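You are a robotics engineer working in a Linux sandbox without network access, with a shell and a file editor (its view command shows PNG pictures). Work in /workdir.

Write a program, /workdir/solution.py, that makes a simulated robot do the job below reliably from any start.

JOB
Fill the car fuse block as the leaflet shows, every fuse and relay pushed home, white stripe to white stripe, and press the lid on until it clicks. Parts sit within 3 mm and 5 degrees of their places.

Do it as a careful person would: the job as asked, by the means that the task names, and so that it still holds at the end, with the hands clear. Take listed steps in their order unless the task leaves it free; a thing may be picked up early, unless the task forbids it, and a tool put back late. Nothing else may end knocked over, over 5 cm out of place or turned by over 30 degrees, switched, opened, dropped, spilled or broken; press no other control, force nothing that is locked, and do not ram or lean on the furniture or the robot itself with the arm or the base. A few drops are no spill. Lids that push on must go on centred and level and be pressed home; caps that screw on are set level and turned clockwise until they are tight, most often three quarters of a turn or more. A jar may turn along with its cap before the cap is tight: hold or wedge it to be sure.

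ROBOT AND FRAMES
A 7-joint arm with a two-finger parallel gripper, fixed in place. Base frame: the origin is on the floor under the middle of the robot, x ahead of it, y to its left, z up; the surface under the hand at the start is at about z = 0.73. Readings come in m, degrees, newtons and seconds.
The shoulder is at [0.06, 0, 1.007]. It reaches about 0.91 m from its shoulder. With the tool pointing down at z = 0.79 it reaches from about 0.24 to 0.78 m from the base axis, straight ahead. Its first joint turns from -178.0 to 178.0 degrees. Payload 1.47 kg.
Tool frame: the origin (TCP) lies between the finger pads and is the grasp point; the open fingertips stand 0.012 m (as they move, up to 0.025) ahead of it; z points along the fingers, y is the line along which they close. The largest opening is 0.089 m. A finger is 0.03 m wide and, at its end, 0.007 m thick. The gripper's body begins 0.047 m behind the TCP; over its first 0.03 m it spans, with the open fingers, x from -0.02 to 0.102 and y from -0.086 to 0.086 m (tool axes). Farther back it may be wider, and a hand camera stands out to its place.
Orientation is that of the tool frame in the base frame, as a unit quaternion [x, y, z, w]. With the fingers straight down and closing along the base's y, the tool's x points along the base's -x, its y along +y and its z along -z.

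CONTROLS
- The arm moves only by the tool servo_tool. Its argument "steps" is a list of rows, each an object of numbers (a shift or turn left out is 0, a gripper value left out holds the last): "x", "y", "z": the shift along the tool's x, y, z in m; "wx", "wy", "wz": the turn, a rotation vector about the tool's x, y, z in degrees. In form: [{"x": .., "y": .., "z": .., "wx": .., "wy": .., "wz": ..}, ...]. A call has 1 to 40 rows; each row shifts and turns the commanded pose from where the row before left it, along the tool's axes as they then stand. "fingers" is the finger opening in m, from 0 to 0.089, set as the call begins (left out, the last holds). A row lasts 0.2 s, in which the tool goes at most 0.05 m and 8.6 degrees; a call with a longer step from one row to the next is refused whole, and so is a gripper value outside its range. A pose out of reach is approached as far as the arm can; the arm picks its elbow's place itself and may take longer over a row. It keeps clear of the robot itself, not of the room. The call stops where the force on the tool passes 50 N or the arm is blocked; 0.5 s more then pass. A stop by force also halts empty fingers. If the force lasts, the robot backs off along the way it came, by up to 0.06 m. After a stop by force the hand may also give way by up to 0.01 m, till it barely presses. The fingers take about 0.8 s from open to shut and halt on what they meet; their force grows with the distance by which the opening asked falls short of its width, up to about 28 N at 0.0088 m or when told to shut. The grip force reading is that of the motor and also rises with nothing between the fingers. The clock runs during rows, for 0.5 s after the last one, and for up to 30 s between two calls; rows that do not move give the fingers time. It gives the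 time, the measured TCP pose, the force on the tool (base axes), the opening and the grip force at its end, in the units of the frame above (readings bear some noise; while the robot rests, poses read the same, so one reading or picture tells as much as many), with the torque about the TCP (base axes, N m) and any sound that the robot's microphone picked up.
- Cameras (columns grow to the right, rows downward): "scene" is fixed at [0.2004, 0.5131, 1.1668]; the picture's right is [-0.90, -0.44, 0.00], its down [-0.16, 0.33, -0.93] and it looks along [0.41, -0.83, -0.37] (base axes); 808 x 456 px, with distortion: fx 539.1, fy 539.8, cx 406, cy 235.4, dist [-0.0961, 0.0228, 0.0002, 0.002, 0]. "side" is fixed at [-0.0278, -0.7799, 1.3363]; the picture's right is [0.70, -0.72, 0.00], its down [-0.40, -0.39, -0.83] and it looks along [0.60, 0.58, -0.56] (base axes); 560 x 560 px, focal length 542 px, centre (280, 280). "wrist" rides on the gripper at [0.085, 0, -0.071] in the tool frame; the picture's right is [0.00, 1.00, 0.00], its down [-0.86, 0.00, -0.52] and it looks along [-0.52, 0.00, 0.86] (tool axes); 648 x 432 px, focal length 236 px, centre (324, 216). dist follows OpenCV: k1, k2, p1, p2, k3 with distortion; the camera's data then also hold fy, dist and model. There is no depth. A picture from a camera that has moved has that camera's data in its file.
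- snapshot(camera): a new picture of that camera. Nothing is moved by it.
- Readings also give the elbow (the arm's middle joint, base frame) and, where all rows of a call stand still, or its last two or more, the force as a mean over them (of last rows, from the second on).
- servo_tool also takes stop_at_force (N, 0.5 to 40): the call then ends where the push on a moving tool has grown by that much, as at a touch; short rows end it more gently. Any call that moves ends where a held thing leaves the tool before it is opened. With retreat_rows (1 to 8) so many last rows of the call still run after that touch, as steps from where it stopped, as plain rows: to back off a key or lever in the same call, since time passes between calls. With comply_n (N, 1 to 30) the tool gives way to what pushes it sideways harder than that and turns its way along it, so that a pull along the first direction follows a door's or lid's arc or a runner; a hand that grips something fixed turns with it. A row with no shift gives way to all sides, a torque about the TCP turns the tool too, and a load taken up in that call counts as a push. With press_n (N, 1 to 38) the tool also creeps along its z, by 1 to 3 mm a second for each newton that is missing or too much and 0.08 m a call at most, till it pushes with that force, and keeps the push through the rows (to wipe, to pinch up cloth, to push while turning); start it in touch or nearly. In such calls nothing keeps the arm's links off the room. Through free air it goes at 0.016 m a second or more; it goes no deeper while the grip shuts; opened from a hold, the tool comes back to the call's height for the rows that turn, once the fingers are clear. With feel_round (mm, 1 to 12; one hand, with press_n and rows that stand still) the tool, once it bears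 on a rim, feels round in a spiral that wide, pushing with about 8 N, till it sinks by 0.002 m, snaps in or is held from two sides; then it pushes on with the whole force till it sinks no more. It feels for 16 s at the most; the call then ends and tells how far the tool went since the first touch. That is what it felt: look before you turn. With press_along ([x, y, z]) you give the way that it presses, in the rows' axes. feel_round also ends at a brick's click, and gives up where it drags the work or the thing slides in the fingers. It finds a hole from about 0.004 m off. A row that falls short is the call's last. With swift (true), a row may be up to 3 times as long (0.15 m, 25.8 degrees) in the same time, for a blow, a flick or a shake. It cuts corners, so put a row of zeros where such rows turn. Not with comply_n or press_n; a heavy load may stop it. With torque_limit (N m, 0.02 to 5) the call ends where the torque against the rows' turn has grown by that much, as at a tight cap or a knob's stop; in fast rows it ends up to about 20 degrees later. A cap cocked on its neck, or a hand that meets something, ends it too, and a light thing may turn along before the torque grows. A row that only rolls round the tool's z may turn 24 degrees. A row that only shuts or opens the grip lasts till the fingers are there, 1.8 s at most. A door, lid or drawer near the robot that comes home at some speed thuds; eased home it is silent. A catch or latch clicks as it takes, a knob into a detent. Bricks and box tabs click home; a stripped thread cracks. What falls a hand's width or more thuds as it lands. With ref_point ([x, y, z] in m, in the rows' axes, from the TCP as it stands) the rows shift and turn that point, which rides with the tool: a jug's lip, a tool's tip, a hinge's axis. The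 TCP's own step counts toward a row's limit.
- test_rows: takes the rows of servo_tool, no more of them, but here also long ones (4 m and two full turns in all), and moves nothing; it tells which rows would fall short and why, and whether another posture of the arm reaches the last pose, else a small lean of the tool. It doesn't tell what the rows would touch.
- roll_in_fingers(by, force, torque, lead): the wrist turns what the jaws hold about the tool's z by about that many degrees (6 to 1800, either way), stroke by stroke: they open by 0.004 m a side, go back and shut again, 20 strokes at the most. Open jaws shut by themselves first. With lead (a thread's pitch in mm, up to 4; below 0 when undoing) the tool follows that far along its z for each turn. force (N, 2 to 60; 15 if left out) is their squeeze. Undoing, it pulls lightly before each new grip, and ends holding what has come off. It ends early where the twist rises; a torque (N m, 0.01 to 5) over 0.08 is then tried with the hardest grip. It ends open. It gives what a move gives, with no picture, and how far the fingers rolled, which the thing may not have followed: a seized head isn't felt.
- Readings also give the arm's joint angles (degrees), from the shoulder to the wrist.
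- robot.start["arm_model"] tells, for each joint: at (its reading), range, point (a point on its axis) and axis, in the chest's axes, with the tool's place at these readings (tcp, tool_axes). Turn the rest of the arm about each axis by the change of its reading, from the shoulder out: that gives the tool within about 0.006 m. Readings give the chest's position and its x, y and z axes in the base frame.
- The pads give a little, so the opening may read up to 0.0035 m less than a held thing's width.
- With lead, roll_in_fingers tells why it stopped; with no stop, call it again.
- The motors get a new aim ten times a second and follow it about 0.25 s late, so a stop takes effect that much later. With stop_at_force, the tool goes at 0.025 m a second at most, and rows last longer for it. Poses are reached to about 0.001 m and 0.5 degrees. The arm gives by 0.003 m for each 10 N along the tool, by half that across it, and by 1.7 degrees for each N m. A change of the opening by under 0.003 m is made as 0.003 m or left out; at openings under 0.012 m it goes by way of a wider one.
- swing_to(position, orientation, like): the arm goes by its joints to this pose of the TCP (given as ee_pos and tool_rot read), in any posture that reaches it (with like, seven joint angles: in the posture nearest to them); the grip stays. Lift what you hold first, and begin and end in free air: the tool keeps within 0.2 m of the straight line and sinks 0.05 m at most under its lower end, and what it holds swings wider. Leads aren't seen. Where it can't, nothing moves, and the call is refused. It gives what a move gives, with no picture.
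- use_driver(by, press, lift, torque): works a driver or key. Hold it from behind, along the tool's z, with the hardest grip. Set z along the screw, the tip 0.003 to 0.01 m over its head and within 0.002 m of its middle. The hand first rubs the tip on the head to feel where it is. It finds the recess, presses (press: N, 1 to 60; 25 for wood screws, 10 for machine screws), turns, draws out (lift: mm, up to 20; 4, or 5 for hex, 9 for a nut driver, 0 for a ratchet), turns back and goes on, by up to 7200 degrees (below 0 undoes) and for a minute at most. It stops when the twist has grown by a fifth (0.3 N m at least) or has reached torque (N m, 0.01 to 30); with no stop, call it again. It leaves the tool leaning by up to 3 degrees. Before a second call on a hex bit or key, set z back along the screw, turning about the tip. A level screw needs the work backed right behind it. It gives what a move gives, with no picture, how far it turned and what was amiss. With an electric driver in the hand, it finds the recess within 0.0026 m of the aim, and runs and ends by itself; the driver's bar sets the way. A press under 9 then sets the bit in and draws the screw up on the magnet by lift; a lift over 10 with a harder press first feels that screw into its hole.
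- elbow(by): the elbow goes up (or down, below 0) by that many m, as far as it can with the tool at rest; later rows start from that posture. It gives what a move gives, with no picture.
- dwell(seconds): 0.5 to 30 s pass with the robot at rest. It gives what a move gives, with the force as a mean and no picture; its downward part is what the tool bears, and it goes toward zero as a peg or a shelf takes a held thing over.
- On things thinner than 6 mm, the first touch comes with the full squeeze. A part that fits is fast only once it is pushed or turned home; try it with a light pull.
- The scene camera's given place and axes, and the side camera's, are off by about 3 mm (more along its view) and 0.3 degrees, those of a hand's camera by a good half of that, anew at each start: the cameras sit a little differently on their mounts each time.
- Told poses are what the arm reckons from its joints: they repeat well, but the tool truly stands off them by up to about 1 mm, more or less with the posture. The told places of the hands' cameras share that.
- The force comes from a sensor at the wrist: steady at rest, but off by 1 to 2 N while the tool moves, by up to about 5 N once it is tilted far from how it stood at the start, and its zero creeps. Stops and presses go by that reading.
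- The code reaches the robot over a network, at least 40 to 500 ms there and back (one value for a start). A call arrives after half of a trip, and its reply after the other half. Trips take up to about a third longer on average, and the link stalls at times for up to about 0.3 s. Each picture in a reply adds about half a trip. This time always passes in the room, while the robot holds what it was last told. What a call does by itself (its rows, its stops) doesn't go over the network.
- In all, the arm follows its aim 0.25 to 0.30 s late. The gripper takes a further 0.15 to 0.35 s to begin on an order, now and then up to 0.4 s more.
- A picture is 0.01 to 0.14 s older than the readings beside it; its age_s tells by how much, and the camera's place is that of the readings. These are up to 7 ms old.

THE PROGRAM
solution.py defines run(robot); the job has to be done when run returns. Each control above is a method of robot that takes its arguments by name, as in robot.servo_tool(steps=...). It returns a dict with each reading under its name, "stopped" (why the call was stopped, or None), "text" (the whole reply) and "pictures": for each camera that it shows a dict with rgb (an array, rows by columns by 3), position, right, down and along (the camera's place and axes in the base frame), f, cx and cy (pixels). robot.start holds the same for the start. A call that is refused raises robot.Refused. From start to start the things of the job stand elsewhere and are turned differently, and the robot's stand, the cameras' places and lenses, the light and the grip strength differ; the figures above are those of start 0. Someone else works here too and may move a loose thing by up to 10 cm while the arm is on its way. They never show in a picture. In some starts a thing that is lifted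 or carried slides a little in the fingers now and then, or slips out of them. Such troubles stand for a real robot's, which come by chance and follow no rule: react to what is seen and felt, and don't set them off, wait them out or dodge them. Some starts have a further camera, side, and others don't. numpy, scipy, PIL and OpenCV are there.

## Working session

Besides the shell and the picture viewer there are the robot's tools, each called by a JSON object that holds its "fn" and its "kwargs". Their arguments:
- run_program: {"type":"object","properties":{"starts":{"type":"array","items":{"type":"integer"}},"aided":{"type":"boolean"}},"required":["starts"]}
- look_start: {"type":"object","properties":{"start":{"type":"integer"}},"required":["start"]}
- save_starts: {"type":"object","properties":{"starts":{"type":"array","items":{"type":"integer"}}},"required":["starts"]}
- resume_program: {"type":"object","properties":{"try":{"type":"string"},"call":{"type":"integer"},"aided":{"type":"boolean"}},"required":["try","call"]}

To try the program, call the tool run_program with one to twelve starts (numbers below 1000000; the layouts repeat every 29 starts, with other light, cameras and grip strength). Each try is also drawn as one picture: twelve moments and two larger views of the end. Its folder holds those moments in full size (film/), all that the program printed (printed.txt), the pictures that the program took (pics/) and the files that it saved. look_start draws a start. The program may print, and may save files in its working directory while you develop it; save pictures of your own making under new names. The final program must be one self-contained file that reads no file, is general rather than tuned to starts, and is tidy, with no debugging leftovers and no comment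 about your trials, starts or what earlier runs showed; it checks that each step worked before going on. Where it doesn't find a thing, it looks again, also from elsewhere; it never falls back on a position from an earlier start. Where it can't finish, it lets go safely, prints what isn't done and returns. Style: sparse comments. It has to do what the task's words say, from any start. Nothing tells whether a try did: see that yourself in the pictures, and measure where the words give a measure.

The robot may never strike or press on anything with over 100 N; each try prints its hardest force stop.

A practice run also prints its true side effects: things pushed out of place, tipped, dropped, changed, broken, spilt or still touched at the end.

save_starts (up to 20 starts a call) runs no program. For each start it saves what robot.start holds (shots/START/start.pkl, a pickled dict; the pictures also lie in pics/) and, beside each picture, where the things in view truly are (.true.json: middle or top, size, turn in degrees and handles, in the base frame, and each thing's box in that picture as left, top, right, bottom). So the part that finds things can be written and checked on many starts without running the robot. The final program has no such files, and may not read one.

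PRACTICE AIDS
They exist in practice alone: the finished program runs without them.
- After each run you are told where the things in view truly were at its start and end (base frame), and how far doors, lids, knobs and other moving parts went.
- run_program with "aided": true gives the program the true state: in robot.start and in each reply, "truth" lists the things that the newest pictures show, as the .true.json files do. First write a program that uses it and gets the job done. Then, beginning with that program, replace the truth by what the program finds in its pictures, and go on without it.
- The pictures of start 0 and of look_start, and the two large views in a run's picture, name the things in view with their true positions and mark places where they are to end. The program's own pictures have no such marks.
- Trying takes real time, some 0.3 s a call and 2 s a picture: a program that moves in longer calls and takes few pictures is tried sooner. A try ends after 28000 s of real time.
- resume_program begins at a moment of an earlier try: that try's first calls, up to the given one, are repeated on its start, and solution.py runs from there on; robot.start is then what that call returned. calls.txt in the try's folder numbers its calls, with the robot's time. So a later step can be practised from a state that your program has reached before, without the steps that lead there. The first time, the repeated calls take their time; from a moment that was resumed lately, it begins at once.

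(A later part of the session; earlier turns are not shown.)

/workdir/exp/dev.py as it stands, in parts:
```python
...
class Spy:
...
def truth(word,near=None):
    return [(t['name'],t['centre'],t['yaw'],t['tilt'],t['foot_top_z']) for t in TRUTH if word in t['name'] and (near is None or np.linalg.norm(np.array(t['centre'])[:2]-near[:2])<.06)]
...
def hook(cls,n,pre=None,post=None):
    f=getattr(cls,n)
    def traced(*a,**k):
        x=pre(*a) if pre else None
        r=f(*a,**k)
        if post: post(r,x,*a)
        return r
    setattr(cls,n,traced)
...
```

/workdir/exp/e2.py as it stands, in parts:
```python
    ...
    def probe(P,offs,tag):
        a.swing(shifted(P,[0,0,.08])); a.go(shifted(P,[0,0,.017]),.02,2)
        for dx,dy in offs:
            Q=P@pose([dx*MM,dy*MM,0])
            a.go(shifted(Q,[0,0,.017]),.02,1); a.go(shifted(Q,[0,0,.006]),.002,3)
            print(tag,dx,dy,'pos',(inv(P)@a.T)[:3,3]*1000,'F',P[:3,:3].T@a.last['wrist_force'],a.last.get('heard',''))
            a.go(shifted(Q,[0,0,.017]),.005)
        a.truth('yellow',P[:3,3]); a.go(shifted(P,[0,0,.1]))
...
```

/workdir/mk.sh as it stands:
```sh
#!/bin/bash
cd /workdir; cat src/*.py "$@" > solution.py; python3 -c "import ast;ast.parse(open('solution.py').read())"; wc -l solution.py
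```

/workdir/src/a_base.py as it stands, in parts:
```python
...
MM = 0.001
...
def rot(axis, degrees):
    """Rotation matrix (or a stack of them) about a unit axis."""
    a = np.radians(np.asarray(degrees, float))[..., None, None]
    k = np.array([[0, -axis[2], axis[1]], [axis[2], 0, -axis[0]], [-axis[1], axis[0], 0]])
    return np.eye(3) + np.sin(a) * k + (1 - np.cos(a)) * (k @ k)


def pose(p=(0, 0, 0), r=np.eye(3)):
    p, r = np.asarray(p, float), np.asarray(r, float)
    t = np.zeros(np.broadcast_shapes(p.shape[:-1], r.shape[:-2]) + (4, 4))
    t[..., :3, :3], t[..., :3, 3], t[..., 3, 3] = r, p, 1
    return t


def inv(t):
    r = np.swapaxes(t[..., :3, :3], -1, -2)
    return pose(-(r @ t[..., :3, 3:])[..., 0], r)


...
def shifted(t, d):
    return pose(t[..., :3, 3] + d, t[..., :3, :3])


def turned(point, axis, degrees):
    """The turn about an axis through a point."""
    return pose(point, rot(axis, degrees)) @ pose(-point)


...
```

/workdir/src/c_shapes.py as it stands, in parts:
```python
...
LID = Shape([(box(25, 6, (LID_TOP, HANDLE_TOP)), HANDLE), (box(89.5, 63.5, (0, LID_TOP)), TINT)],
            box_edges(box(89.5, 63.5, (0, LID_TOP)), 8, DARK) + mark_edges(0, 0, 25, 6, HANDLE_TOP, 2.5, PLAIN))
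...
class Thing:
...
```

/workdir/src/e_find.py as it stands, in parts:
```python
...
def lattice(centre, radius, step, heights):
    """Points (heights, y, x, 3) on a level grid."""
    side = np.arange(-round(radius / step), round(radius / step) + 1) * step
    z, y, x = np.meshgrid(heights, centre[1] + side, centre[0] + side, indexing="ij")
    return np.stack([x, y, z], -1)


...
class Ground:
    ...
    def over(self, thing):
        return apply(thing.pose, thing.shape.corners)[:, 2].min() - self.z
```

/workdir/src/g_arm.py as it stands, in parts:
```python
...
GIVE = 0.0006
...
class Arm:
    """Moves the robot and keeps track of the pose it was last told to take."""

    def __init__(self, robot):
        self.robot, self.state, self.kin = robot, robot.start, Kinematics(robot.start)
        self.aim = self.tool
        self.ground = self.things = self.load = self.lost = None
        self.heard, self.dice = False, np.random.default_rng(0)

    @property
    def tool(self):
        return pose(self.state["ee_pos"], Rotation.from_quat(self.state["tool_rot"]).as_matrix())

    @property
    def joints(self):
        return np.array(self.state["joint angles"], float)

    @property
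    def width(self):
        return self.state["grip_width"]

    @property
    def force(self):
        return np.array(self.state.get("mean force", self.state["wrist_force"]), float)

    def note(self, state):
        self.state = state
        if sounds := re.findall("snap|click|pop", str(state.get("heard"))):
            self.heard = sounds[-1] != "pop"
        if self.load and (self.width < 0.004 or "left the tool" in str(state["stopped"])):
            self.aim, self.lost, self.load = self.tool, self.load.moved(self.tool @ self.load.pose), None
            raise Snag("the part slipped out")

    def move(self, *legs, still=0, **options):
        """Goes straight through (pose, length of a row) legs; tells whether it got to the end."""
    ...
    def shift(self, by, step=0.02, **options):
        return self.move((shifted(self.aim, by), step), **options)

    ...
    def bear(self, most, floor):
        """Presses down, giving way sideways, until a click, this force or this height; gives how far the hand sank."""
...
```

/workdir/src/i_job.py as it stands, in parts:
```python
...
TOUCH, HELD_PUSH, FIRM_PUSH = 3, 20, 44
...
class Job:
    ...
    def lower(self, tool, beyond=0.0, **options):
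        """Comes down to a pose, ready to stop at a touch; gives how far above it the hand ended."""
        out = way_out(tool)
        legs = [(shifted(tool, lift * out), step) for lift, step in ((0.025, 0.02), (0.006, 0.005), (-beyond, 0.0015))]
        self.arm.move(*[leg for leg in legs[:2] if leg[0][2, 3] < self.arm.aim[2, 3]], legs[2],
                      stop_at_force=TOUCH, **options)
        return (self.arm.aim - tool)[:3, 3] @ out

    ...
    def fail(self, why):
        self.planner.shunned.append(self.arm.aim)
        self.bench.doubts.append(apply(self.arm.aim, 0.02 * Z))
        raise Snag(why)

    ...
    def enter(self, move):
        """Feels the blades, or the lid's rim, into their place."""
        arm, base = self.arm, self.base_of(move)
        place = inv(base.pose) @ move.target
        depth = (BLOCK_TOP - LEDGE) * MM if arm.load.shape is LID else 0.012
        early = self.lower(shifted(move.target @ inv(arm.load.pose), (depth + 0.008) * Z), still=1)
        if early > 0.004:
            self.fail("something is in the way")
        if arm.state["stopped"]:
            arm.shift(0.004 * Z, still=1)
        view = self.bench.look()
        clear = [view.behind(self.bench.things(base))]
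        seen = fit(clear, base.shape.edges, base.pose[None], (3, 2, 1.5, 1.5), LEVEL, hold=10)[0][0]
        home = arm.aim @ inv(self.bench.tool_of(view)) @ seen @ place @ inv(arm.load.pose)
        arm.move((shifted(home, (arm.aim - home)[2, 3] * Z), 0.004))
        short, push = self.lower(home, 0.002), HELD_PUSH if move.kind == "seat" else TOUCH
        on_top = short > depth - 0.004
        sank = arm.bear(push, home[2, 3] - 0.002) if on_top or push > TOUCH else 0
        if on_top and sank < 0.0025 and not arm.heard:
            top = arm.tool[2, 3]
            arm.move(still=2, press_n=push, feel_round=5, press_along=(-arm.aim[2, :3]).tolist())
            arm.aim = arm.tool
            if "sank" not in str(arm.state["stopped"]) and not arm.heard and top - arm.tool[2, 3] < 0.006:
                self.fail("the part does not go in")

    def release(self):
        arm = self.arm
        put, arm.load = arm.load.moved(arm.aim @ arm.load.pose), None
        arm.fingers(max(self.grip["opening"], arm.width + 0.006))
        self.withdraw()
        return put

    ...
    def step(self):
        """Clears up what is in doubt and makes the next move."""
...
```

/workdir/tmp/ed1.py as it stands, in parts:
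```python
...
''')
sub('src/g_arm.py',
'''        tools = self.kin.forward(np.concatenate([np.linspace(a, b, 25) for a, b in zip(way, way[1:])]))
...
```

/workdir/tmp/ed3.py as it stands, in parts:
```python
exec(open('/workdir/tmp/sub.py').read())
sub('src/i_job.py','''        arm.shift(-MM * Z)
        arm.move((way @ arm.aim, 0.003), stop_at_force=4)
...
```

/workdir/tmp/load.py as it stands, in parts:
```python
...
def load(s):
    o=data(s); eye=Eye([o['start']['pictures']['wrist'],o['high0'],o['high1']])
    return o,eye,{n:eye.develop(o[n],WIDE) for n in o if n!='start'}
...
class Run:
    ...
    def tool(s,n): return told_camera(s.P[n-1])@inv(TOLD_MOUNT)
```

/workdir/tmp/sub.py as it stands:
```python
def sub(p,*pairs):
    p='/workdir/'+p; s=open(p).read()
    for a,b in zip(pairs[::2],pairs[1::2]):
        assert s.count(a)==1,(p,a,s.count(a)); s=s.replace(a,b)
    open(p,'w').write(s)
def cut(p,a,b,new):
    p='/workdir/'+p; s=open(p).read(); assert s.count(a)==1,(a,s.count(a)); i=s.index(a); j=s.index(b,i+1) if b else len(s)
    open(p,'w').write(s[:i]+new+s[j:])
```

{"fn": "resume_program", "kwargs": {"try": "036_start21", "call": 850, "aided": true}}

```text
start 21: the program ran to its end; ended at 1913 s after 62 calls; force stops 2, the hardest at 63 N; side effects: fb lid is still touched; picture: runs/037_start21/film.png
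truly, at the start (base frame, m): car fuse block middle [0.301, 0.582, 0.75], turned 73.0 degrees; green maxi fuse middle [-0.008, 0.74, 0.758], turned 125.0 degrees; red maxi fuse middle [0.063, 0.715, 0.743], turned 1.0 degrees; yellow maxi fuse middle [0.035, 0.662, 0.743], turned -77.0 degrees; orange maxi fuse middle [0.028, 0.537, 0.738], turned -126.0 degrees; yellow maxi fuse middle [0.034, 0.601, 0.743], turned -98.0 degrees; orange maxi fuse middle [0.086, 0.656, 0.743], turned -102.0 degrees; blue maxi fuse middle [-0.066, 0.542, 0.734], turned -158.0 degrees; green maxi fuse middle [0.162, 0.525, 0.734], turned -115.0 degrees; grey cube relay middle [0.08, 0.538, 0.75], turned -90.0 degrees; black cube relay middle [-0.055, 0.73, 0.744], turned 97.0 degrees; black cube relay middle [0.165, 0.78, 0.744], turned -104.0 degrees; purple cube relay middle [0.149, 0.67, 0.75], turned 0.0 degrees; fuse block lid middle [0.506, 0.703, 0.758], turned -67.0 degrees; fuse and relay board middle [0.052, 0.657, 0.742], turned 0.0 degrees
truly, at the end (base frame, m): car fuse block middle [0.301, 0.582, 0.75], turned 73.0 degrees; green maxi fuse middle [0.287, 0.52, 0.775], turned 73.0 degrees; red maxi fuse middle [0.3, 0.56, 0.775], turned 73.0 degrees; yellow maxi fuse middle [0.312, 0.6, 0.775], turned -107.0 degrees; orange maxi fuse middle [0.324, 0.641, 0.775], turned 73.0 degrees; yellow maxi fuse middle [0.319, 0.51, 0.775], turned 73.0 degrees; orange maxi fuse middle [0.331, 0.551, 0.775], turned -107.0 degrees; blue maxi fuse middle [0.343, 0.591, 0.775], turned 73.0 degrees; green maxi fuse middle [0.355, 0.631, 0.775], turned 73.0 degrees; grey cube relay middle [0.248, 0.532, 0.777], turned -107.0 degrees; black cube relay middle [0.26, 0.572, 0.777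], turned -107.0 degrees; black cube relay middle [0.273, 0.612, 0.777], turned -107.0 degrees; purple cube relay middle [0.285, 0.653, 0.777], turned -107.0 degrees; fuse block lid middle [0.3, 0.585, 0.804], turned 73.0 degrees; fuse and relay board middle [0.046, 0.651, 0.742], turned 0.0 degrees; fuse block leaflet middle [0.387, 0.987, 0.863], turned -1.0 degrees
dict_keys(['stopped', 'time_s', 'ee_pos', 'tool_rot', 'wrist_force', 'moment', 'grip_width', 'grip_force', 'joint angles', 'elbow', "joints allow a turn about the tool's z of", 'chest position', 'chest axes', 'stops so far'])
time_s: 1826.3
ee_pos: [0.3013, 0.5821, 0.8444]
tool_rot: [0.803, 0.596, 0.0, -0.002]
wrist_force: [0.3, -0.1, -1.2]
mean force: [0.38, -0.02, -1.18]
moment: [0.01, 0.06, 0.0]
grip_width: 0.012
grip_force: 28.0
joint angles: [56.6, 38.9, 14.5, 83.5, -10.3, 58.8, 0.2]
elbow: [0.1719, 0.1939, 1.203]
joints allow a turn about the tool's z of: [200.0, -190.0]
chest position: [0.0001, 0.0, 1.007]
chest axes: [[1.0, 0.0, 0.0], [0.0, 1.0, 0.0], [0.0, 0.0, 1.0]]
stops so far: 2, the hardest at 63 N
0 0 834.7 z 834.5 [ 0.8 -0.   2.8] M [-148.8  247.3   50. ] cop [-86.8 -52.2] z 834.2 [ 0.8 -0.1  4.7] M [ 16.1 391.8  30. ] cop [-83.2   3.4]
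-1 0 829.3 z 828.7 [-1.4  0.4  2. ] M [ -7.4 -44.1  10. ] cop [21.6 -3.6] z 828.6 [-2.3  0.5  4.7] M [-13.3 -25.    0. ] cop [ 5.4 -2.9]
-2 0 829.1 z 828.7 [-0.   0.   1.4] M [-11.9 -97.8  10. ] cop [68.8 -8.4] z 828.7 [-0.3  0.8  4.2] M [-27.3 -81.6  20. ] cop [19.2 -6.5]
-3 0 835.1 z 833.6 [ 2.6 -0.5 -0.1] M [  13. -111.   40.] cop [-1110.4  -130.3] z 832.6 [ 3.3 -0.1  0.5] M [  65.1 -178.8    0. ] cop [372.4 135.7]
-4 0 835.4 z 834.9 [-0.2 -0.1  2.7] M [  21.  -171.3  -30. ] cop [63.2  7.8] z 834.3 [-1.  -0.   4.1] M [ 141.4 -291.4  -40. ] cop [71.8 34.8]
2 0 835.0 z 834.9 [0.6 0.2 2.9] M [-174.6  229.    40. ] cop [-78.7 -60. ] z 834.6 [0.8 0.1 4.8] M [ 79.4 390.3 -10. ] cop [-81.   16.5]
-1.5 1 829.4 z 828.6 [ 0.  -0.   1.7] M [25.8 18.3 10. ] cop [-11.   15.4] z 828.6 [-0.8  0.1  4.4] M [ 7.4 44.1 10. ] cop [-10.1   1.7]
-1.5 2 835.5 z 834.6 [-0.1  0.2  2.2] M [-160.   181.1  -40. ] cop [-83.1 -73.4] z 832.8 [ 0.2 -0.4  0.8] M [-5.1 50.7 20. ] cop [-59.7  -5.9]
-1.5 -1 835.4 z 835.2 [-0.3 -0.8  2.8] M [224.2 -15.1  40. ] cop [ 5.5 81.2] z 835.0 [ 0.8 -1.6  4.2] M [257.7 183.3  30. ] cop [-43.3  60.9]
-1.5 -2 834.8 z 834.4 [-0.3 -0.4  3. ] M [ 149.6 -215.7  -50. ] cop [72.1 50. ] z 833.4 [ 0.  -0.8  3.8] M [ 178.  -342.9  -70. ] cop [89.5 46.5]
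-1.5 -3 834.0 z 833.6 [-1.  -0.1  2.3] M [ 164.5 -127.5   10. ] cop [55.9 72.1] z 833.0 [-0.7 -0.8  4.4] M [ 372.2 -294.    90. ] cop [66.8 84.6]
2 3 835.2 z 835.2 [-0.3 -0.   2.2] M [ -98.8 -155.7   10. ] cop [ 70.4 -44.7] z 835.1 [-1.2  0.1  4.4] M [-35.3 -21.3  70. ] cop [ 4.8 -8. ]
```

```bash
cd /workdir && cat > exp/e10.py <<'EOF'

def run(robot):
    arm=Arm(Spy(robot)); T=shifted(arm.aim,rot(Z,73)@[-1.6*MM,.5*MM,0]); R=rot(Z,73)
    def tr():
        arm.robot.snapshot(camera='wrist'); return [(t[1],t[2],t[3]) for t in truth('fuse block') if 'leaf' not in t[0]]
    for dx,dy,a in [(2,0,0),(-3,0,0),(0,3,0),(3,3,0),(-3,2,.7),(2,-3,-1),(0,0,1.2),(-3.5,-3.5,0)]:
        top=shifted(T,R@[dx*MM,dy*MM,-.004]); top=turned(top[:3,3],Z,a)@top; arm.move((top,.004),still=1)
        arm.move((shifted(top,-.012*Z),.0015),stop_at_force=3); out=['%.1f'%(arm.tool[2,3]*1000)]
        c=arm.aim
        for k in range(2):
            c=shifted(c,(arm.aim-c)[2,3]*Z)
            arm.move(*[(shifted(c,R@[x*MM,y*MM,0]),.0015) for x,y in((0,5),(0,-5),(0,0),(5,0),(-5,0),(0,0))],press_n=5,press_along=(-arm.aim[2,:3]).tolist())
            out+=[R.T@(arm.tool-T)[:3,3]*1000,'%.1f'%(arm.tool[2,3]*1000),arm.force,arm.state['stopped']]; arm.aim=arm.tool
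        print(dx,dy,a,*out,tr())
        arm.move((shifted(arm.aim,.012*Z),.004))
EOF
./mk.sh exp/dev.py exp/e10.py
```

```text
1875 solution.py
```

{"fn": "resume_program", "kwargs": {"try": "036_start21", "call": 850, "aided": true}}

```text
start 21: the program ran to its end; ended at 1970 s after 48 calls; force stops 0; side effects: fb lid is still touched; picture: runs/038_start21/film.png
truly, at the start (base frame, m): car fuse block middle [0.301, 0.582, 0.75], turned 73.0 degrees; green maxi fuse middle [-0.008, 0.74, 0.758], turned 125.0 degrees; red maxi fuse middle [0.063, 0.715, 0.743], turned 1.0 degrees; yellow maxi fuse middle [0.035, 0.662, 0.743], turned -77.0 degrees; orange maxi fuse middle [0.028, 0.537, 0.738], turned -126.0 degrees; yellow maxi fuse middle [0.034, 0.601, 0.743], turned -98.0 degrees; orange maxi fuse middle [0.086, 0.656, 0.743], turned -102.0 degrees; blue maxi fuse middle [-0.066, 0.542, 0.734], turned -158.0 degrees; green maxi fuse middle [0.162, 0.525, 0.734], turned -115.0 degrees; grey cube relay middle [0.08, 0.538, 0.75], turned -90.0 degrees; black cube relay middle [-0.055, 0.73, 0.744], turned 97.0 degrees; black cube relay middle [0.165, 0.78, 0.744], turned -104.0 degrees; purple cube relay middle [0.149, 0.67, 0.75], turned 0.0 degrees; fuse block lid middle [0.506, 0.703, 0.758], turned -67.0 degrees; fuse and relay board middle [0.052, 0.657, 0.742], turned 0.0 degrees
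truly, at the end (base frame, m): car fuse block middle [0.301, 0.58, 0.75], turned 73.0 degrees; green maxi fuse middle [0.288, 0.518, 0.775], turned 73.0 degrees; red maxi fuse middle [0.299, 0.558, 0.775], turned 73.0 degrees; yellow maxi fuse middle [0.311, 0.599, 0.775], turned -107.0 degrees; orange maxi fuse middle [0.323, 0.639, 0.775], turned 73.0 degrees; yellow maxi fuse middle [0.319, 0.509, 0.775], turned 73.0 degrees; orange maxi fuse middle [0.331, 0.549, 0.775], turned -107.0 degrees; blue maxi fuse middle [0.343, 0.589, 0.775], turned 73.0 degrees; green maxi fuse middle [0.355, 0.63, 0.775], turned 73.0 degrees; grey cube relay middle [0.248, 0.53, 0.777], turned -107.0 degrees; black cube relay middle [0.26, 0.57, 0.777], turned -107.0 degrees; black cube relay middle [0.272, 0.611, 0.777], turned -107.0 degrees; purple cube relay middle [0.284, 0.651, 0.777], turned -107.0 degrees; fuse block lid middle [0.302, 0.579, 0.797], turned 73.0 degrees; fuse and relay board middle [0.046, 0.651, 0.742], turned 0.0 degrees; fuse block leaflet middle [0.387, 0.987, 0.863], turned -1.0 degrees
2 0 0 834.5 [  1.   -0.6 -16.5] 828.6 [-1.5 -4.4  5.7] None [  1.2  -0.4 -16.5] 828.6 [-0.9 -4.5  4.6] None [([0.301, 0.582, 0.75], 73.0, 0), ([0.301, 0.583, 0.791], 73.0, 1)]
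-3 0 0 836.3 [ -0.2  -0.2 -16.6] 828.5 [1.2 0.8 5.7] None [ -0.9  -0.2 -16.7] 828.4 [3.5 5.  6. ] None [([0.301, 0.582, 0.75], 73.0, 0), ([0.3, 0.581, 0.791], 73.0, 0)]
0 3 0 832.1 [ -1.3   0.1 -16.7] 828.4 [1.7 0.  5.4] None [ -1.1   0.4 -16.6] 828.5 [ 3.4 -1.5  4.9] None [([0.3, 0.581, 0.75], 73.0, 0), ([0.3, 0.581, 0.791], 73.0, 0)]
3 3 0 835.2 [ -0.1   6.6 -10.9] 834.2 [-3.6 -8.   5.6] None [  4.9   2.5 -10.1] 835.0 [-0.3 -2.1  4.7] None [([0.301, 0.581, 0.75], 73.0, 0), ([0.3, 0.587, 0.798], 73.0, 0)]
-3 2 0.7 836.2 [ -1.5   0.2 -16.4] 828.7 [3.4 2.8 2.9] None [ -2.1   0.6 -16. ] 829.1 [4.6 3.4 5.5] None [([0.3, 0.581, 0.75], 73.0, 0), ([0.3, 0.58, 0.792], 73.0, 1)]
2 -3 -1 835.1 [ -0.7  -0.5 -16.9] 828.2 [-2. -2.  5.] None [ -0.5  -0.7 -16.8] 828.3 [-5.5 -7.   6.1] None [([0.3, 0.581, 0.75], 73.0, 0), ([0.301, 0.581, 0.791], 73.0, 0)]
0 0 1.2 834.9 [ -0.4  -0.8 -16.2] 828.9 [-5.3 -6.4  6.2] None [ -0.2  -0.7 -16.5] 828.6 [-5.  -7.5  5.9] None [([0.301, 0.581, 0.75], 73.0, 0), ([0.301, 0.581, 0.792], 74.0, 1)]
-3.5 -3.5 0 834.8 [ -0.6  -1.1 -16.7] 828.4 [-4.9 -0.7  5.8] None [ -1.7  -1.4 -16.7] 828.4 [-4.8  4.5  5.3] None [([0.301, 0.581, 0.75], 73.0, 0), ([0.301, 0.58, 0.791], 73.0, 0)]
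```

```bash
cd /workdir && tmp/L 038_start21 1 26 150; grep -n -A6 "feel_round" runs/036_start26/log.txt | sed 's/  */ /g' | cut -c1-220 | tail -16
```

```text
 1826.3 run<<module> [301.3 582.1 840.5] F [ 0.3 0.3 -1.2] w 12.0 
 1828.5 run<<module> {sf: 3} [301.4 582.5 834.5] F [0.3 0.6 0.9] w 12.0 stopped in row 8 
 1835.1 run<<module> {'press_n': 5} [301.1 581.6 828.6] F [-1.5 -4.4 5.7] w 12.0 
 1841.8 run<<module> {'press_n': 5} [301. 581.8 828.6] F [-0.9 -4.5 4.6] w 12.0 
 pic 1 tr<run
 1843.3 run<<module> [301.4 583.6 837.7] F [ 0.5 0. -1.5] w 12.0 
 1844.6 run<<module> [299.2 579.8 838.8] F [ 0.4 0.1 -1.2] w 12.0 
 1846.1 run<<module> {sf: 3} [299.7 580.4 836.3] F [ 0.3 0.2 -0.2] w 12.0 stopped in row 4 
 1852.8 run<<module> {'press_n': 5} [300.4 580.6 828.5] F [1.2 0.8 5.7] w 12.0 
 1859.4 run<<module> {'press_n': 5} [300.2 579.9 828.4] F [3.5 5. 6. ] w 12.0 
 pic 2 tr<run
 1861.0 run<<module> [299.4 579. 833.1] F [ 4.4 8.3 -4.9] w 12.0 
 1862.1 run<<module> [299.3 579.1 833.3] F [ 6.3 5. -4.2] w 12.0 
 1863.5 run<<module> {sf: 3} [299.3 579.2 832.1] F [ 1.7 1.5 -2.4] w 12.0 stopped in row 4 
 1870.1 run<<module> {'press_n': 5} [299.8 579.6 828.4] F [1.7 0. 5.4] w 12.0 
 1877.2 run<<module> {'press_n': 5} [299.6 579.9 828.5] F [ 3.4 -1.5 4.9] w 12.0 
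 pic 3 tr<run
 1878.8 run<<module> [298.8 579.4 834.9] F [ 4. 1.1 -3.1] w 12.0 
 1880.0 run<<module> [295.8 584.6 837.7] F [ 0.5 0. -1.3] w 12.0 
 1881.6 run<<module> {sf: 3} [295.4 584.8 835.2] F [ 0.3 -0.7 0.5] w 12.0 stopped in row 5 
 1888.3 run<<module> {'press_n': 5} [293.9 582.7 834.2] F [-3.6 -8. 5.6] w 12.0 
 1894.7 run<<module> {'press_n': 5} [299.3 586.2 835. ] F [-0.3 -2.1 4.7] w 12.0 
 pic 4 tr<run
 1896.3 run<<module> [300.4 586.6 845. ] F [ 0.4 -0.2 -1.5] w 12.0 
 1897.8 run<<module> [298.5 578.7 839. ] F [ 0.4 0.1 -1.6] w 12.0 
 1899.4 run<<module> {sf: 3} [298.5 579.7 836.2] F [ 0.6 0.6 -0.8] w 12.0 stopped in row 5 
750- 1197.2 travel<lay_down [489.7 370.3 861.3] F [0.9 0.6 0.7] w 8.4 [ 11 28 34 102 -19 54 -27]
751- 1198.5 swing<travel [489.9 373.1 866.9] F [0.7 0.4 0.6] w 8.4 [ 30 24 12 102 -7 53 -35]
752- 1199.7 travel<lay_down [489.7 373.4 866.6] F [0.7 0.5 0.7] w 8.4 [ 29 24 12 102 -7 53 -34]
--
912: 1457.2 enter<perform {'press_n': 20, 'feel_round': 5} [380.9 624.7 798.4] F [-0.3 -0.3 9.1] w 8.4 stopped in row 2: it sank and bears again, or is held from t the tool went since the first touch: [0.0017, 0.0039, -0
913- 1458.6 fingers<release {'fingers': 0.0149} [380.9 624.6 798.3] F [0.5 0.3 1.4] w 14.4 
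914- 1460.3 withdraw<release [381. 624.9 848.6] F [0.5 0.1 0.8] w 14.4 
915- 1463.3 travel<face {'fingers': 0.0889} [593.8 491.4 893.7] F [ 0.7 -0.2 1. ] w 88.3 [ 23 65 48 41 -35 78 -47]
916- pic 134 look<look_round
917- 1468.1 travel<face {'fingers': 0.0889} [476.9 593.6 893.5] F [0.5 0.5 0.8] w 88.3 [ 46 60 29 41 -35 78 68]
918- pic 135 look<look_round
--
942: 1498.9 enter<perform {'press_n': 20, 'feel_round': 5} [350.7 552.9 832.7] F [ 0.1 -2. 8. ] w 12.0 stopped in row 2: it sank and bears again, or is held from t the tool went since the first touch: [0.001, 0.0033, -0.
943- 1501.0 fingers<release {'fingers': 0.018} [350.9 552.8 831.5] F [ 0.7 -0.5 1. ] w 17.6 
944- 1502.6 withdraw<release [350.2 553.1 852.5] F [ 0.9 -0.6 1.1] w 17.6 
945- 1504.8 stand_clear<run {'fingers': 0.0889} [322.9 501.2 926.2] F [ 0.9 -0.6 0.9] w 88.8 
```

```bash
cd /workdir && cat > tmp/p1.py <<'EOF'
exec(open('/workdir/tmp/sub.py').read())
sub('src/i_job.py','''        short, push = self.lower(home, 0.002), HELD_PUSH if move.kind == "seat" else TOUCH
        on_top = short > depth - 0.004
''','''        unloaded, short, push = arm.force, self.lower(home, 0.002), HELD_PUSH if move.kind == "seat" else TOUCH
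        if arm.load.shape is LID and short > 0.002:
            self.rub(unloaded)
        on_top = short > depth - 0.004 and arm.load.shape is not LID
''','''    def release(self):
''','''    def rub(self, unloaded):
        """Slides the lid to and fro, bearing on it lightly, so that its rim drops over the block's step."""
        arm = self.arm
        for axis in (1, 0, 1, 0):
            middle = shifted(arm.aim, GIVE * (arm.force[2] - unloaded[2] - 5) * Z)
            way = 0.007 * (arm.aim @ arm.load.pose)[:3, axis]
            arm.move(*((shifted(middle, side * way), 0.0015) for side in (0, 1, -1, 0)), still=1)

    def release(self):
''')
EOF
python3 tmp/p1.py; cat > exp/e10.py <<'EOF'

def run(robot):
    job=Job(Spy(robot)); arm=job.arm; w=arm.width>.03; R=rot(Z,48 if w else 73); T=shifted(arm.aim,np.array([.002,-.0015,0]) if w else R@[-1.6*MM,.5*MM,0])
    arm.load=Thing(LID,inv(T)@pose(T[:3,3],R))
    def tr():
        arm.robot.snapshot(camera='wrist'); return [(t[1],t[2],t[3]) for t in truth('fuse block') if 'leaf' not in t[0]]
    b0=np.array(tr()[0][0]); b=b0
    for dx,dy,a in [(2,0,0),(-3,0,0),(0,3,0),(3,3,0),(-3,2,.7),(2,-3,-1),(0,0,1.2),(-3.5,-3.5,0),(4,-4,0),(-4,4,0)]:
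        top=shifted(T,R@[dx*MM,dy*MM,-.002]+b-b0); top=turned(top[:3,3],Z,a)@top; arm.move((top,.004),still=1); un=arm.force
        arm.move((shifted(top,-.016*Z),.0015),stop_at_force=3); out=['%.1f'%(arm.tool[2,3]*1000)]
        job.rub(un); out+=['%.1f'%(arm.tool[2,3]*1000),arm.force]; arm.bear(8,0); t=tr(); b=np.array(t[0][0])
        print(dx,dy,a,*out,'%.1f'%(arm.tool[2,3]*1000),t)
        arm.move((shifted(arm.aim,.014*Z),.004))
EOF
./mk.sh exp/dev.py exp/e10.py
```

```text
1883 solution.py
```

{"fn": "resume_program", "kwargs": {"try": "036_start21", "call": 850, "aided": true}}

```text
start 21: the program ran to its end; ended at 2110 s after 114 calls; force stops 0; side effects: fb lid is still touched; picture: runs/039_start21/film.png
truly, at the start (base frame, m): car fuse block middle [0.301, 0.582, 0.75], turned 73.0 degrees; green maxi fuse middle [-0.008, 0.74, 0.758], turned 125.0 degrees; red maxi fuse middle [0.063, 0.715, 0.743], turned 1.0 degrees; yellow maxi fuse middle [0.035, 0.662, 0.743], turned -77.0 degrees; orange maxi fuse middle [0.028, 0.537, 0.738], turned -126.0 degrees; yellow maxi fuse middle [0.034, 0.601, 0.743], turned -98.0 degrees; orange maxi fuse middle [0.086, 0.656, 0.743], turned -102.0 degrees; blue maxi fuse middle [-0.066, 0.542, 0.734], turned -158.0 degrees; green maxi fuse middle [0.162, 0.525, 0.734], turned -115.0 degrees; grey cube relay middle [0.08, 0.538, 0.75], turned -90.0 degrees; black cube relay middle [-0.055, 0.73, 0.744], turned 97.0 degrees; black cube relay middle [0.165, 0.78, 0.744], turned -104.0 degrees; purple cube relay middle [0.149, 0.67, 0.75], turned 0.0 degrees; fuse block lid middle [0.506, 0.703, 0.758], turned -67.0 degrees; fuse and relay board middle [0.052, 0.657, 0.742],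 turned 0.0 degrees
truly, at the end (base frame, m): car fuse block middle [0.297, 0.575, 0.75], turned 73.0 degrees; green maxi fuse middle [0.284, 0.513, 0.775], turned 73.0 degrees; red maxi fuse middle [0.296, 0.553, 0.775], turned 73.0 degrees; yellow maxi fuse middle [0.308, 0.593, 0.775], turned -107.0 degrees; orange maxi fuse middle [0.32, 0.633, 0.775], turned 73.0 degrees; yellow maxi fuse middle [0.315, 0.503, 0.775], turned 73.0 degrees; orange maxi fuse middle [0.328, 0.544, 0.775], turned -107.0 degrees; blue maxi fuse middle [0.34, 0.584, 0.775], turned 73.0 degrees; green maxi fuse middle [0.352, 0.624, 0.775], turned 73.0 degrees; grey cube relay middle [0.245, 0.525, 0.777], turned -107.0 degrees; black cube relay middle [0.257, 0.565, 0.777], turned -107.0 degrees; black cube relay middle [0.269, 0.605, 0.777], turned -107.0 degrees; purple cube relay middle [0.281, 0.645, 0.777], turned -107.0 degrees; fuse block lid middle [0.296, 0.576, 0.805], turned 73.0 degrees; fuse and relay board middle [0.046, 0.651, 0.742], turned 0.0 degrees; fuse block leaflet middle [0.387, 0.987, 0.863], turned -1.0 degrees
2 0 0 834.6 832.6 [ 0.  -2.3  3.2] 832.6 [([0.301, 0.582, 0.75], 73.0, 0), ([0.301, 0.583, 0.791], 73.0, 0)]
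-3 0 0 839.6 833.5 [0.9 1.7 2.8] 832.8 [([0.301, 0.581, 0.75], 73.0, 0), ([0.3, 0.58, 0.792], 73.0, 0)]
0 3 0 840.7 832.5 [ 3.  -2.5  3. ] 832.5 [([0.301, 0.581, 0.75], 73.0, 0), ([0.3, 0.581, 0.791], 73.0, 0)]
3 3 0 839.2 833.4 [ 2.  -4.8  1.6] 832.4 [([0.301, 0.581, 0.75], 73.0, 0), ([0.3, 0.582, 0.791], 73.0, 0)]
-3 2 0.7 839.5 837.4 [ 2.3 -2.7  2.3] 832.7 [([0.3, 0.58, 0.75], 74.0, 0), ([0.299, 0.58, 0.792], 74.0, 0)]
2 -3 -1 840.0 839.0 [-0.2 -0.8  4.1] 838.7 [([0.3, 0.58, 0.75], 74.0, 0), ([0.302, 0.581, 0.798], 72.0, 0)]
0 0 1.2 838.9 832.0 [-0.2 -1.2  3.6] 832.1 [([0.3, 0.58, 0.75], 74.0, 0), ([0.3, 0.58, 0.791], 74.0, 0)]
-3.5 -3.5 0 838.8 832.4 [-2.3  1.1  2.2] 832.4 [([0.3, 0.578, 0.75], 73.0, 0), ([0.3, 0.578, 0.792], 73.0, 0)]
4 -4 0 839.2 834.4 [-1.2 -8.5  3.5] 833.6 [([0.3, 0.578, 0.75], 74.0, 0), ([0.303, 0.578, 0.795], 73.0, 3)]
-4 4 0 836.5 829.7 [ 3.3 -0.9  2.1] 829.5 [([0.297, 0.575, 0.75], 73.0, 0), ([0.297, 0.575, 0.791], 73.0, 0)]
```

{"fn": "resume_program", "kwargs": {"try": "036_start27", "call": 658, "aided": true}}

```text
start 27: the program ran to its end; ended at 1444 s after 120 calls; force stops 0; side effects: fb lid is still touched; picture: runs/040_start27/film.png
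truly, at the start (base frame, m): car fuse block middle [0.645, 0.242, 0.75], turned -132.0 degrees; green maxi fuse middle [0.508, 0.494, 0.743], turned 47.0 degrees; red maxi fuse middle [0.476, 0.325, 0.738], turned -75.0 degrees; yellow maxi fuse middle [0.473, 0.632, 0.734], turned -62.0 degrees; orange maxi fuse middle [0.326, 0.471, 0.734], turned -148.0 degrees; yellow maxi fuse middle [0.43, 0.413, 0.743], turned -146.0 degrees; orange maxi fuse middle [0.359, 0.503, 0.734], turned -128.0 degrees; blue maxi fuse middle [0.589, 0.43, 0.734], turned -136.0 degrees; green maxi fuse middle [0.531, 0.368, 0.734], turned -138.0 degrees; grey cube relay middle [0.398, 0.364, 0.746], turned -146.0 degrees; black cube relay middle [0.359, 0.399, 0.744], turned -129.0 degrees; black cube relay middle [0.391, 0.566, 0.744], turned -169.0 degrees; purple cube relay middle [0.54, 0.577, 0.744], turned -84.0 degrees; fuse block lid middle [0.836, 0.116, 0.758], turned 134.0 degrees; fuse and relay board middle [0.466, 0.463, 0.742], turned -45.0 degrees
truly, at the end (base frame, m): car fuse block middle [0.638, 0.238, 0.75], turned -131.0 degrees; green maxi fuse middle [0.568, 0.215, 0.775], turned 49.0 degrees; red maxi fuse middle [0.648, 0.257, 0.775], turned 49.0 degrees; yellow maxi fuse middle [0.62, 0.225, 0.775], turned -131.0 degrees; orange maxi fuse middle [0.593, 0.194, 0.775], turned -131.0 degrees; yellow maxi fuse middle [0.65, 0.311, 0.775], turned 49.0 degrees; orange maxi fuse middle [0.623, 0.279, 0.775], turned -131.0 degrees; blue maxi fuse middle [0.595, 0.247, 0.775], turned -131.0 degrees; green maxi fuse middle [0.675, 0.289, 0.775], turned -131.0 degrees; grey cube relay middle [0.706, 0.262, 0.777], turned 49.0 degrees; black cube relay middle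 [0.652, 0.199, 0.777], turned 49.0 degrees; black cube relay middle [0.679, 0.231, 0.777], turned 49.0 degrees; purple cube relay middle [0.624, 0.167, 0.777], turned 49.0 degrees; fuse block lid middle [0.632, 0.244, 0.809], turned 49.0 degrees; fuse and relay board middle [0.46, 0.464, 0.742], turned -45.0 degrees; fuse block leaflet middle [0.792, 0.589, 0.863], turned -46.0 degrees
2 0 0 839.2 831.4 [-1.6 -0.6  3.5] 831.2 [([0.645, 0.242, 0.75], -132.0, 0), ([0.645, 0.242, 0.791], 48.0, 0)]
-3 0 0 837.1 830.9 [1.  2.6 2.5] 830.9 [([0.644, 0.241, 0.75], -132.0, 0), ([0.643, 0.241, 0.792], 48.0, 0)]
0 3 0 837.1 831.9 [ 2.  -0.9  2.1] 830.9 [([0.643, 0.241, 0.75], -132.0, 0), ([0.643, 0.241, 0.792], 48.0, 0)]
3 3 0 837.4 830.5 [-5.  -2.   3.3] 830.4 [([0.644, 0.241, 0.75], -132.0, 0), ([0.639, 0.245, 0.794], 48.0, 4)]
-3 2 0.7 837.3 829.9 [ 2.4 -0.7  1.9] 827.7 [([0.641, 0.24, 0.75], -131.0, 0), ([0.64, 0.24, 0.791], 49.0, 0)]
2 -3 -1 834.6 834.5 [-1.4 -0.2  4.3] 834.3 [([0.641, 0.24, 0.75], -131.0, 0), ([0.641, 0.242, 0.798], 47.0, 0)]
0 0 1.2 834.1 829.1 [ 2.5 -1.1  2.2] 828.1 [([0.641, 0.24, 0.75], -131.0, 0), ([0.64, 0.24, 0.792], 49.0, 0)]
-3.5 -3.5 0 834.5 830.2 [ 1.   2.8 -1.3] 828.0 [([0.639, 0.239, 0.75], -131.0, 0), ([0.639, 0.238, 0.792], 49.0, 0)]
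4 -4 0 834.3 828.1 [-3.2 -1.4 -0.5] 827.6 [([0.64, 0.24, 0.75], -132.0, 0), ([0.641, 0.24, 0.791], 48.0, 0)]
-4 4 0 834.3 832.6 [-0.2  3.7 -0.3] 830.2 [([0.638, 0.238, 0.75], -131.0, 0), ([0.631, 0.244, 0.794], 49.0, 4)]
```

```bash
cd /workdir && sed -i 's/unloaded\[2\] - 5) \* Z)/unloaded[2] - 3) * Z)/; s/way = 0.007 \* /way = 0.005 * /' src/i_job.py && sed -i 's/(2,-3,-1),(0,0,1.2),(-3.5,-3.5,0),(4,-4,0),(-4,4,0)/(2,-3,-.4),(0,0,1.),(-3,-3,0),(3,-3,0),(-3,3,0),(0,-2,0),(1.5,1.5,0)/' exp/e10.py && ./mk.sh exp/dev.py exp/e10.py
```

```text
1883 solution.py
```

{"fn": "resume_program", "kwargs": {"try": "036_start21", "call": 850, "aided": true}}

```text
start 21: the program ran to its end; ended at 2126 s after 147 calls; force stops 0; side effects: fb lid is still touched; picture: runs/041_start21/film.png
truly, at the start (base frame, m): car fuse block middle [0.301, 0.582, 0.75], turned 73.0 degrees; green maxi fuse middle [-0.008, 0.74, 0.758], turned 125.0 degrees; red maxi fuse middle [0.063, 0.715, 0.743], turned 1.0 degrees; yellow maxi fuse middle [0.035, 0.662, 0.743], turned -77.0 degrees; orange maxi fuse middle [0.028, 0.537, 0.738], turned -126.0 degrees; yellow maxi fuse middle [0.034, 0.601, 0.743], turned -98.0 degrees; orange maxi fuse middle [0.086, 0.656, 0.743], turned -102.0 degrees; blue maxi fuse middle [-0.066, 0.542, 0.734], turned -158.0 degrees; green maxi fuse middle [0.162, 0.525, 0.734], turned -115.0 degrees; grey cube relay middle [0.08, 0.538, 0.75], turned -90.0 degrees; black cube relay middle [-0.055, 0.73, 0.744], turned 97.0 degrees; black cube relay middle [0.165, 0.78, 0.744], turned -104.0 degrees; purple cube relay middle [0.149, 0.67, 0.75], turned 0.0 degrees; fuse block lid middle [0.506, 0.703, 0.758], turned -67.0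 degrees; fuse and relay board middle [0.052, 0.657, 0.742], turned 0.0 degrees
truly, at the end (base frame, m): car fuse block middle [0.301, 0.58, 0.75], turned 73.0 degrees; green maxi fuse middle [0.288, 0.518, 0.775], turned 73.0 degrees; red maxi fuse middle [0.3, 0.558, 0.775], turned 73.0 degrees; yellow maxi fuse middle [0.312, 0.599, 0.775], turned -107.0 degrees; orange maxi fuse middle [0.324, 0.639, 0.775], turned 73.0 degrees; yellow maxi fuse middle [0.319, 0.509, 0.775], turned 73.0 degrees; orange maxi fuse middle [0.331, 0.549, 0.775], turned -107.0 degrees; blue maxi fuse middle [0.343, 0.589, 0.775], turned 73.0 degrees; green maxi fuse middle [0.356, 0.629, 0.775], turned 73.0 degrees; grey cube relay middle [0.248, 0.53, 0.777], turned -107.0 degrees; black cube relay middle [0.261, 0.571, 0.777], turned -107.0 degrees; black cube relay middle [0.273, 0.611, 0.777], turned -107.0 degrees; purple cube relay middle [0.285, 0.651, 0.777], turned -107.0 degrees; fuse block lid middle [0.301, 0.58, 0.807], turned 73.0 degrees; fuse and relay board middle [0.046, 0.651, 0.742], turned 0.0 degrees; fuse block leaflet middle [0.387, 0.987, 0.863], turned -1.0 degrees
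2 0 0 834.3 829.3 [-0.4 -0.8  2.4] 828.6 [([0.301, 0.582, 0.75], 73.0, 0), ([0.301, 0.582, 0.791], 73.0, 0)]
-3 0 0 836.7 835.0 [ 0.8 -0.1 -0.2] 831.2 [([0.301, 0.582, 0.75], 73.0, 0), ([0.3, 0.578, 0.794], 73.0, 2)]
0 3 0 835.7 829.4 [ 2.9 -0.4 -0.6] 829.1 [([0.301, 0.582, 0.75], 73.0, 0), ([0.301, 0.581, 0.792], 73.0, 1)]
3 3 0 839.9 832.2 [ 1.5 -2.7 -1.2] 831.5 [([0.301, 0.582, 0.75], 73.0, 0), ([0.301, 0.581, 0.791], 73.0, 0)]
-3 2 0.7 837.9 837.3 [ 1.1 -0.5 -0.5] 834.3 [([0.301, 0.582, 0.75], 73.0, 0), ([0.3, 0.577, 0.794], 74.0, 3)]
2 -3 -0.4 839.2 835.3 [-2.9 -0.4 -1.5] 832.1 [([0.301, 0.582, 0.75], 73.0, 0), ([0.302, 0.581, 0.792], 73.0, 1)]
0 0 1.0 837.7 835.7 [-1.9  1.6 -1.1] 832.2 [([0.301, 0.581, 0.75], 73.0, 0), ([0.301, 0.58, 0.792], 73.0, 1)]
-3 -3 0 837.8 837.8 [ 0.6 -0.2 -0.2] 837.7 [([0.301, 0.581, 0.75], 73.0, 0), ([0.307, 0.572, 0.798], 73.0, 1)]
3 -3 0 837.7 833.5 [-3.7  0.   0.5] 831.8 [([0.301, 0.581, 0.75], 73.0, 0), ([0.302, 0.581, 0.792], 73.0, 1)]
-3 3 0 837.8 835.9 [-0.2 -0.3 -0.4] 833.5 [([0.301, 0.581, 0.75], 73.0, 0), ([0.299, 0.572, 0.794], 73.0, 3)]
0 -2 0 839.1 833.3 [-3.   3.5  0.5] 832.7 [([0.301, 0.581, 0.75], 73.0, 0), ([0.301, 0.579, 0.793], 73.0, 2)]
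1.5 1.5 0 838.0 832.8 [-2.2  0.8 -0.9] 832.5 [([0.301, 0.58, 0.75], 73.0, 0), ([0.302, 0.579, 0.793], 73.0, 1)]
```

{"fn": "resume_program", "kwargs": {"try": "036_start27", "call": 658, "aided": true}}

```text
start 27: the program ran to its end; ended at 1446 s after 142 calls; force stops 0; side effects: fb lid is still touched; picture: runs/042_start27/film.png
truly, at the start (base frame, m): car fuse block middle [0.645, 0.242, 0.75], turned -132.0 degrees; green maxi fuse middle [0.508, 0.494, 0.743], turned 47.0 degrees; red maxi fuse middle [0.476, 0.325, 0.738], turned -75.0 degrees; yellow maxi fuse middle [0.473, 0.632, 0.734], turned -62.0 degrees; orange maxi fuse middle [0.326, 0.471, 0.734], turned -148.0 degrees; yellow maxi fuse middle [0.43, 0.413, 0.743], turned -146.0 degrees; orange maxi fuse middle [0.359, 0.503, 0.734], turned -128.0 degrees; blue maxi fuse middle [0.589, 0.43, 0.734], turned -136.0 degrees; green maxi fuse middle [0.531, 0.368, 0.734], turned -138.0 degrees; grey cube relay middle [0.398, 0.364, 0.746], turned -146.0 degrees; black cube relay middle [0.359, 0.399, 0.744], turned -129.0 degrees; black cube relay middle [0.391, 0.566, 0.744], turned -169.0 degrees; purple cube relay middle [0.54, 0.577, 0.744], turned -84.0 degrees; fuse block lid middle [0.836, 0.116, 0.758], turned 134.0 degrees; fuse and relay board middle [0.466, 0.463, 0.742], turned -45.0 degrees
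truly, at the end (base frame, m): car fuse block middle [0.636, 0.24, 0.75], turned -132.0 degrees; green maxi fuse middle [0.565, 0.219, 0.775], turned 48.0 degrees; red maxi fuse middle [0.646, 0.259, 0.775], turned 48.0 degrees; yellow maxi fuse middle [0.618, 0.227, 0.775], turned -132.0 degrees; orange maxi fuse middle [0.59, 0.196, 0.775], turned -132.0 degrees; yellow maxi fuse middle [0.649, 0.312, 0.775], turned 48.0 degrees; orange maxi fuse middle [0.621, 0.281, 0.775], turned -132.0 degrees; blue maxi fuse middle [0.593, 0.25, 0.775], turned -132.0 degrees; green maxi fuse middle [0.674, 0.29, 0.775], turned -132.0 degrees; grey cube relay middle [0.704, 0.263, 0.777], turned 48.0 degrees; black cube relay middle [0.648, 0.2, 0.777], turned 48.0 degrees; black cube relay middle [0.676, 0.231, 0.777], turned 48.0 degrees; purple cube relay middle [0.62, 0.169, 0.777], turned 48.0 degrees; fuse block lid middle [0.633, 0.24, 0.805], turned 48.0 degrees; fuse and relay board middle [0.46, 0.464, 0.742], turned -45.0 degrees; fuse block leaflet middle [0.792, 0.589, 0.863], turned -46.0 degrees
2 0 0 838.2 832.1 [-0.3 -2.2 -1.3] 831.1 [([0.645, 0.242, 0.75], -132.0, 0), ([0.644, 0.242, 0.791], 48.0, 0)]
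-3 0 0 838.5 833.3 [1.6 2.4 0. ] 831.6 [([0.644, 0.241, 0.75], -132.0, 0), ([0.643, 0.241, 0.792], 48.0, 1)]
0 3 0 837.4 833.1 [5.2 0.  2.5] 832.2 [([0.643, 0.241, 0.75], -132.0, 0), ([0.642, 0.241, 0.792], 48.0, 1)]
3 3 0 838.5 833.8 [-0.5  0.8 -1.3] 833.7 [([0.642, 0.241, 0.75], -132.0, 0), ([0.634, 0.248, 0.794], 48.0, 4)]
-3 2 0.7 840.4 837.5 [-0.8  0.8 -0.4] 837.5 [([0.642, 0.241, 0.75], -132.0, 0), ([0.628, 0.241, 0.798], 48.0, 1)]
2 -3 -0.4 836.3 832.3 [4.1 0.4 1.5] 831.9 [([0.642, 0.241, 0.75], -132.0, 0), ([0.641, 0.241, 0.793], 48.0, 1)]
0 0 1.0 836.7 832.5 [ 2.4  1.  -1.2] 832.8 [([0.642, 0.241, 0.75], -132.0, 0), ([0.64, 0.241, 0.793], 48.0, 2)]
-3 -3 0 838.8 835.2 [-0.9  0.5  0.2] 831.0 [([0.642, 0.241, 0.75], -132.0, 0), ([0.635, 0.235, 0.794], 48.0, 3)]
3 -3 0 837.0 832.9 [-3.   1.9 -1.3] 829.9 [([0.642, 0.241, 0.75], -132.0, 0), ([0.641, 0.24, 0.793], 48.0, 2)]
-3 3 0 836.7 833.4 [ 3.3  1.8 -0.1] 830.7 [([0.638, 0.24, 0.75], -132.0, 0), ([0.637, 0.24, 0.793], 48.0, 2)]
0 -2 0 837.6 833.3 [-0.4  0.6  0.1] 831.2 [([0.637, 0.24, 0.75], -132.0, 0), ([0.631, 0.235, 0.794], 48.0, 3)]
1.5 1.5 0 836.4 830.8 [3.2 0.7 0.4] 829.5 [([0.636, 0.24, 0.75], -132.0, 0), ([0.635, 0.24, 0.792], 48.0, 1)]
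```

```bash
cd /workdir && cat > tmp/p1.py <<'EOF'
exec(open('/workdir/tmp/sub.py').read())
cut('src/i_job.py','    def rub(','    def release','''    def probe(self, home):
        """Sets the lid down on the block again and again, each time toward the wall that bore, till it drops over."""
        arm, depths = self.arm, {}
        offsets = lattice((0, 0), 0.0045, 0.0015, [0]).reshape(-1, 3) @ (home @ arm.load.pose)[:3, :3].T
        odds = -np.linalg.norm(offsets, axis=1) / 0.002
        for _ in range(16):
            settled = len(depths) > 1 and np.ptp(list(depths.values())) > 0.0048
            k = min(depths, key=depths.get) if settled else odds.argmax()
            arm.move((shifted(home, offsets[k] + (arm.aim - home)[2, 3] * Z), 0.004), still=1)
            unloaded, highest = arm.moment, max(depths.values(), default=0)
            depths[k], odds[k] = self.lower(shifted(home, offsets[k]), 0.002), -np.inf
            if depths[k] < max(0.002, highest - 0.0048):
                return
            arm.shift(-0.001 * Z, still=2)
            odds += np.tanh((offsets - offsets[k]) @ np.cross(Z, arm.moment - unloaded) / 0.0002)
            arm.shift(0.009 * Z - min(depths[k] - min(depths.values()), 0.003) * Z, 0.004)
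        self.fail("the lid does not go on")

''')
sub('src/i_job.py','''        unloaded, short, push = arm.force, self.lower(home, 0.002), HELD_PUSH if move.kind == "seat" else TOUCH
        if arm.load.shape is LID and short > 0.002:
            self.rub(unloaded)
        on_top = short > depth - 0.004 and arm.load.shape is not LID
''','''        short, push = self.lower(home, 0.002), HELD_PUSH if move.kind == "seat" else TOUCH
        on_top = short > depth - 0.004
''')
sub('src/g_arm.py','''    def note(''','''    @property
    def moment(self):
        return np.array(self.state["moment"], float)

    def note(''')
EOF
python3 tmp/p1.py; cat > exp/e10.py <<'EOF'

def run(robot):
    job=Job(Spy(robot)); arm=job.arm; w=arm.width>.03; R=rot(Z,48 if w else 73); T=shifted(arm.aim,np.array([.002,-.0015,0]) if w else R@[-1.6*MM,.5*MM,0])
    arm.load=Thing(LID,inv(T)@pose(T[:3,3],R)); job.fail=lambda w:print(w); S=[]
    hook(Job,'lower',None,lambda r,x,s,t,*a:S.append('%.0f,%.0f:%.1f'%(*(R.T@(t-T)[:3,3])[:2]*1000,r*1000)))
    def tr():
        arm.robot.snapshot(camera='wrist'); return [(t[1],t[2],t[3]) for t in truth('fuse block') if 'leaf' not in t[0]]
    b0=np.array(tr()[0][0]); b=b0
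    for dx,dy,a in [(2,0,0),(-3,0,0),(0,3,0),(3,3,0),(-3,2,.4),(2,-3,-.4),(0,0,.7),(-3,-3,0),(3,-3,0),(-3,3,0),(0,-2,0),(1.5,1.5,0)]:
        top=shifted(T,R@[dx*MM,dy*MM,0]+b-b0); top=turned(top[:3,3],Z,a)@top; arm.move((top,.004),still=1); S.clear()
        job.probe(shifted(top,-.016*Z)); arm.bear(8,0); t=tr(); b=np.array(t[0][0])
        print(a,*S,t[1])
        arm.move((shifted(arm.aim,.014*Z),.004))
EOF
./mk.sh exp/dev.py exp/e10.py
```

```text
1895 solution.py
```

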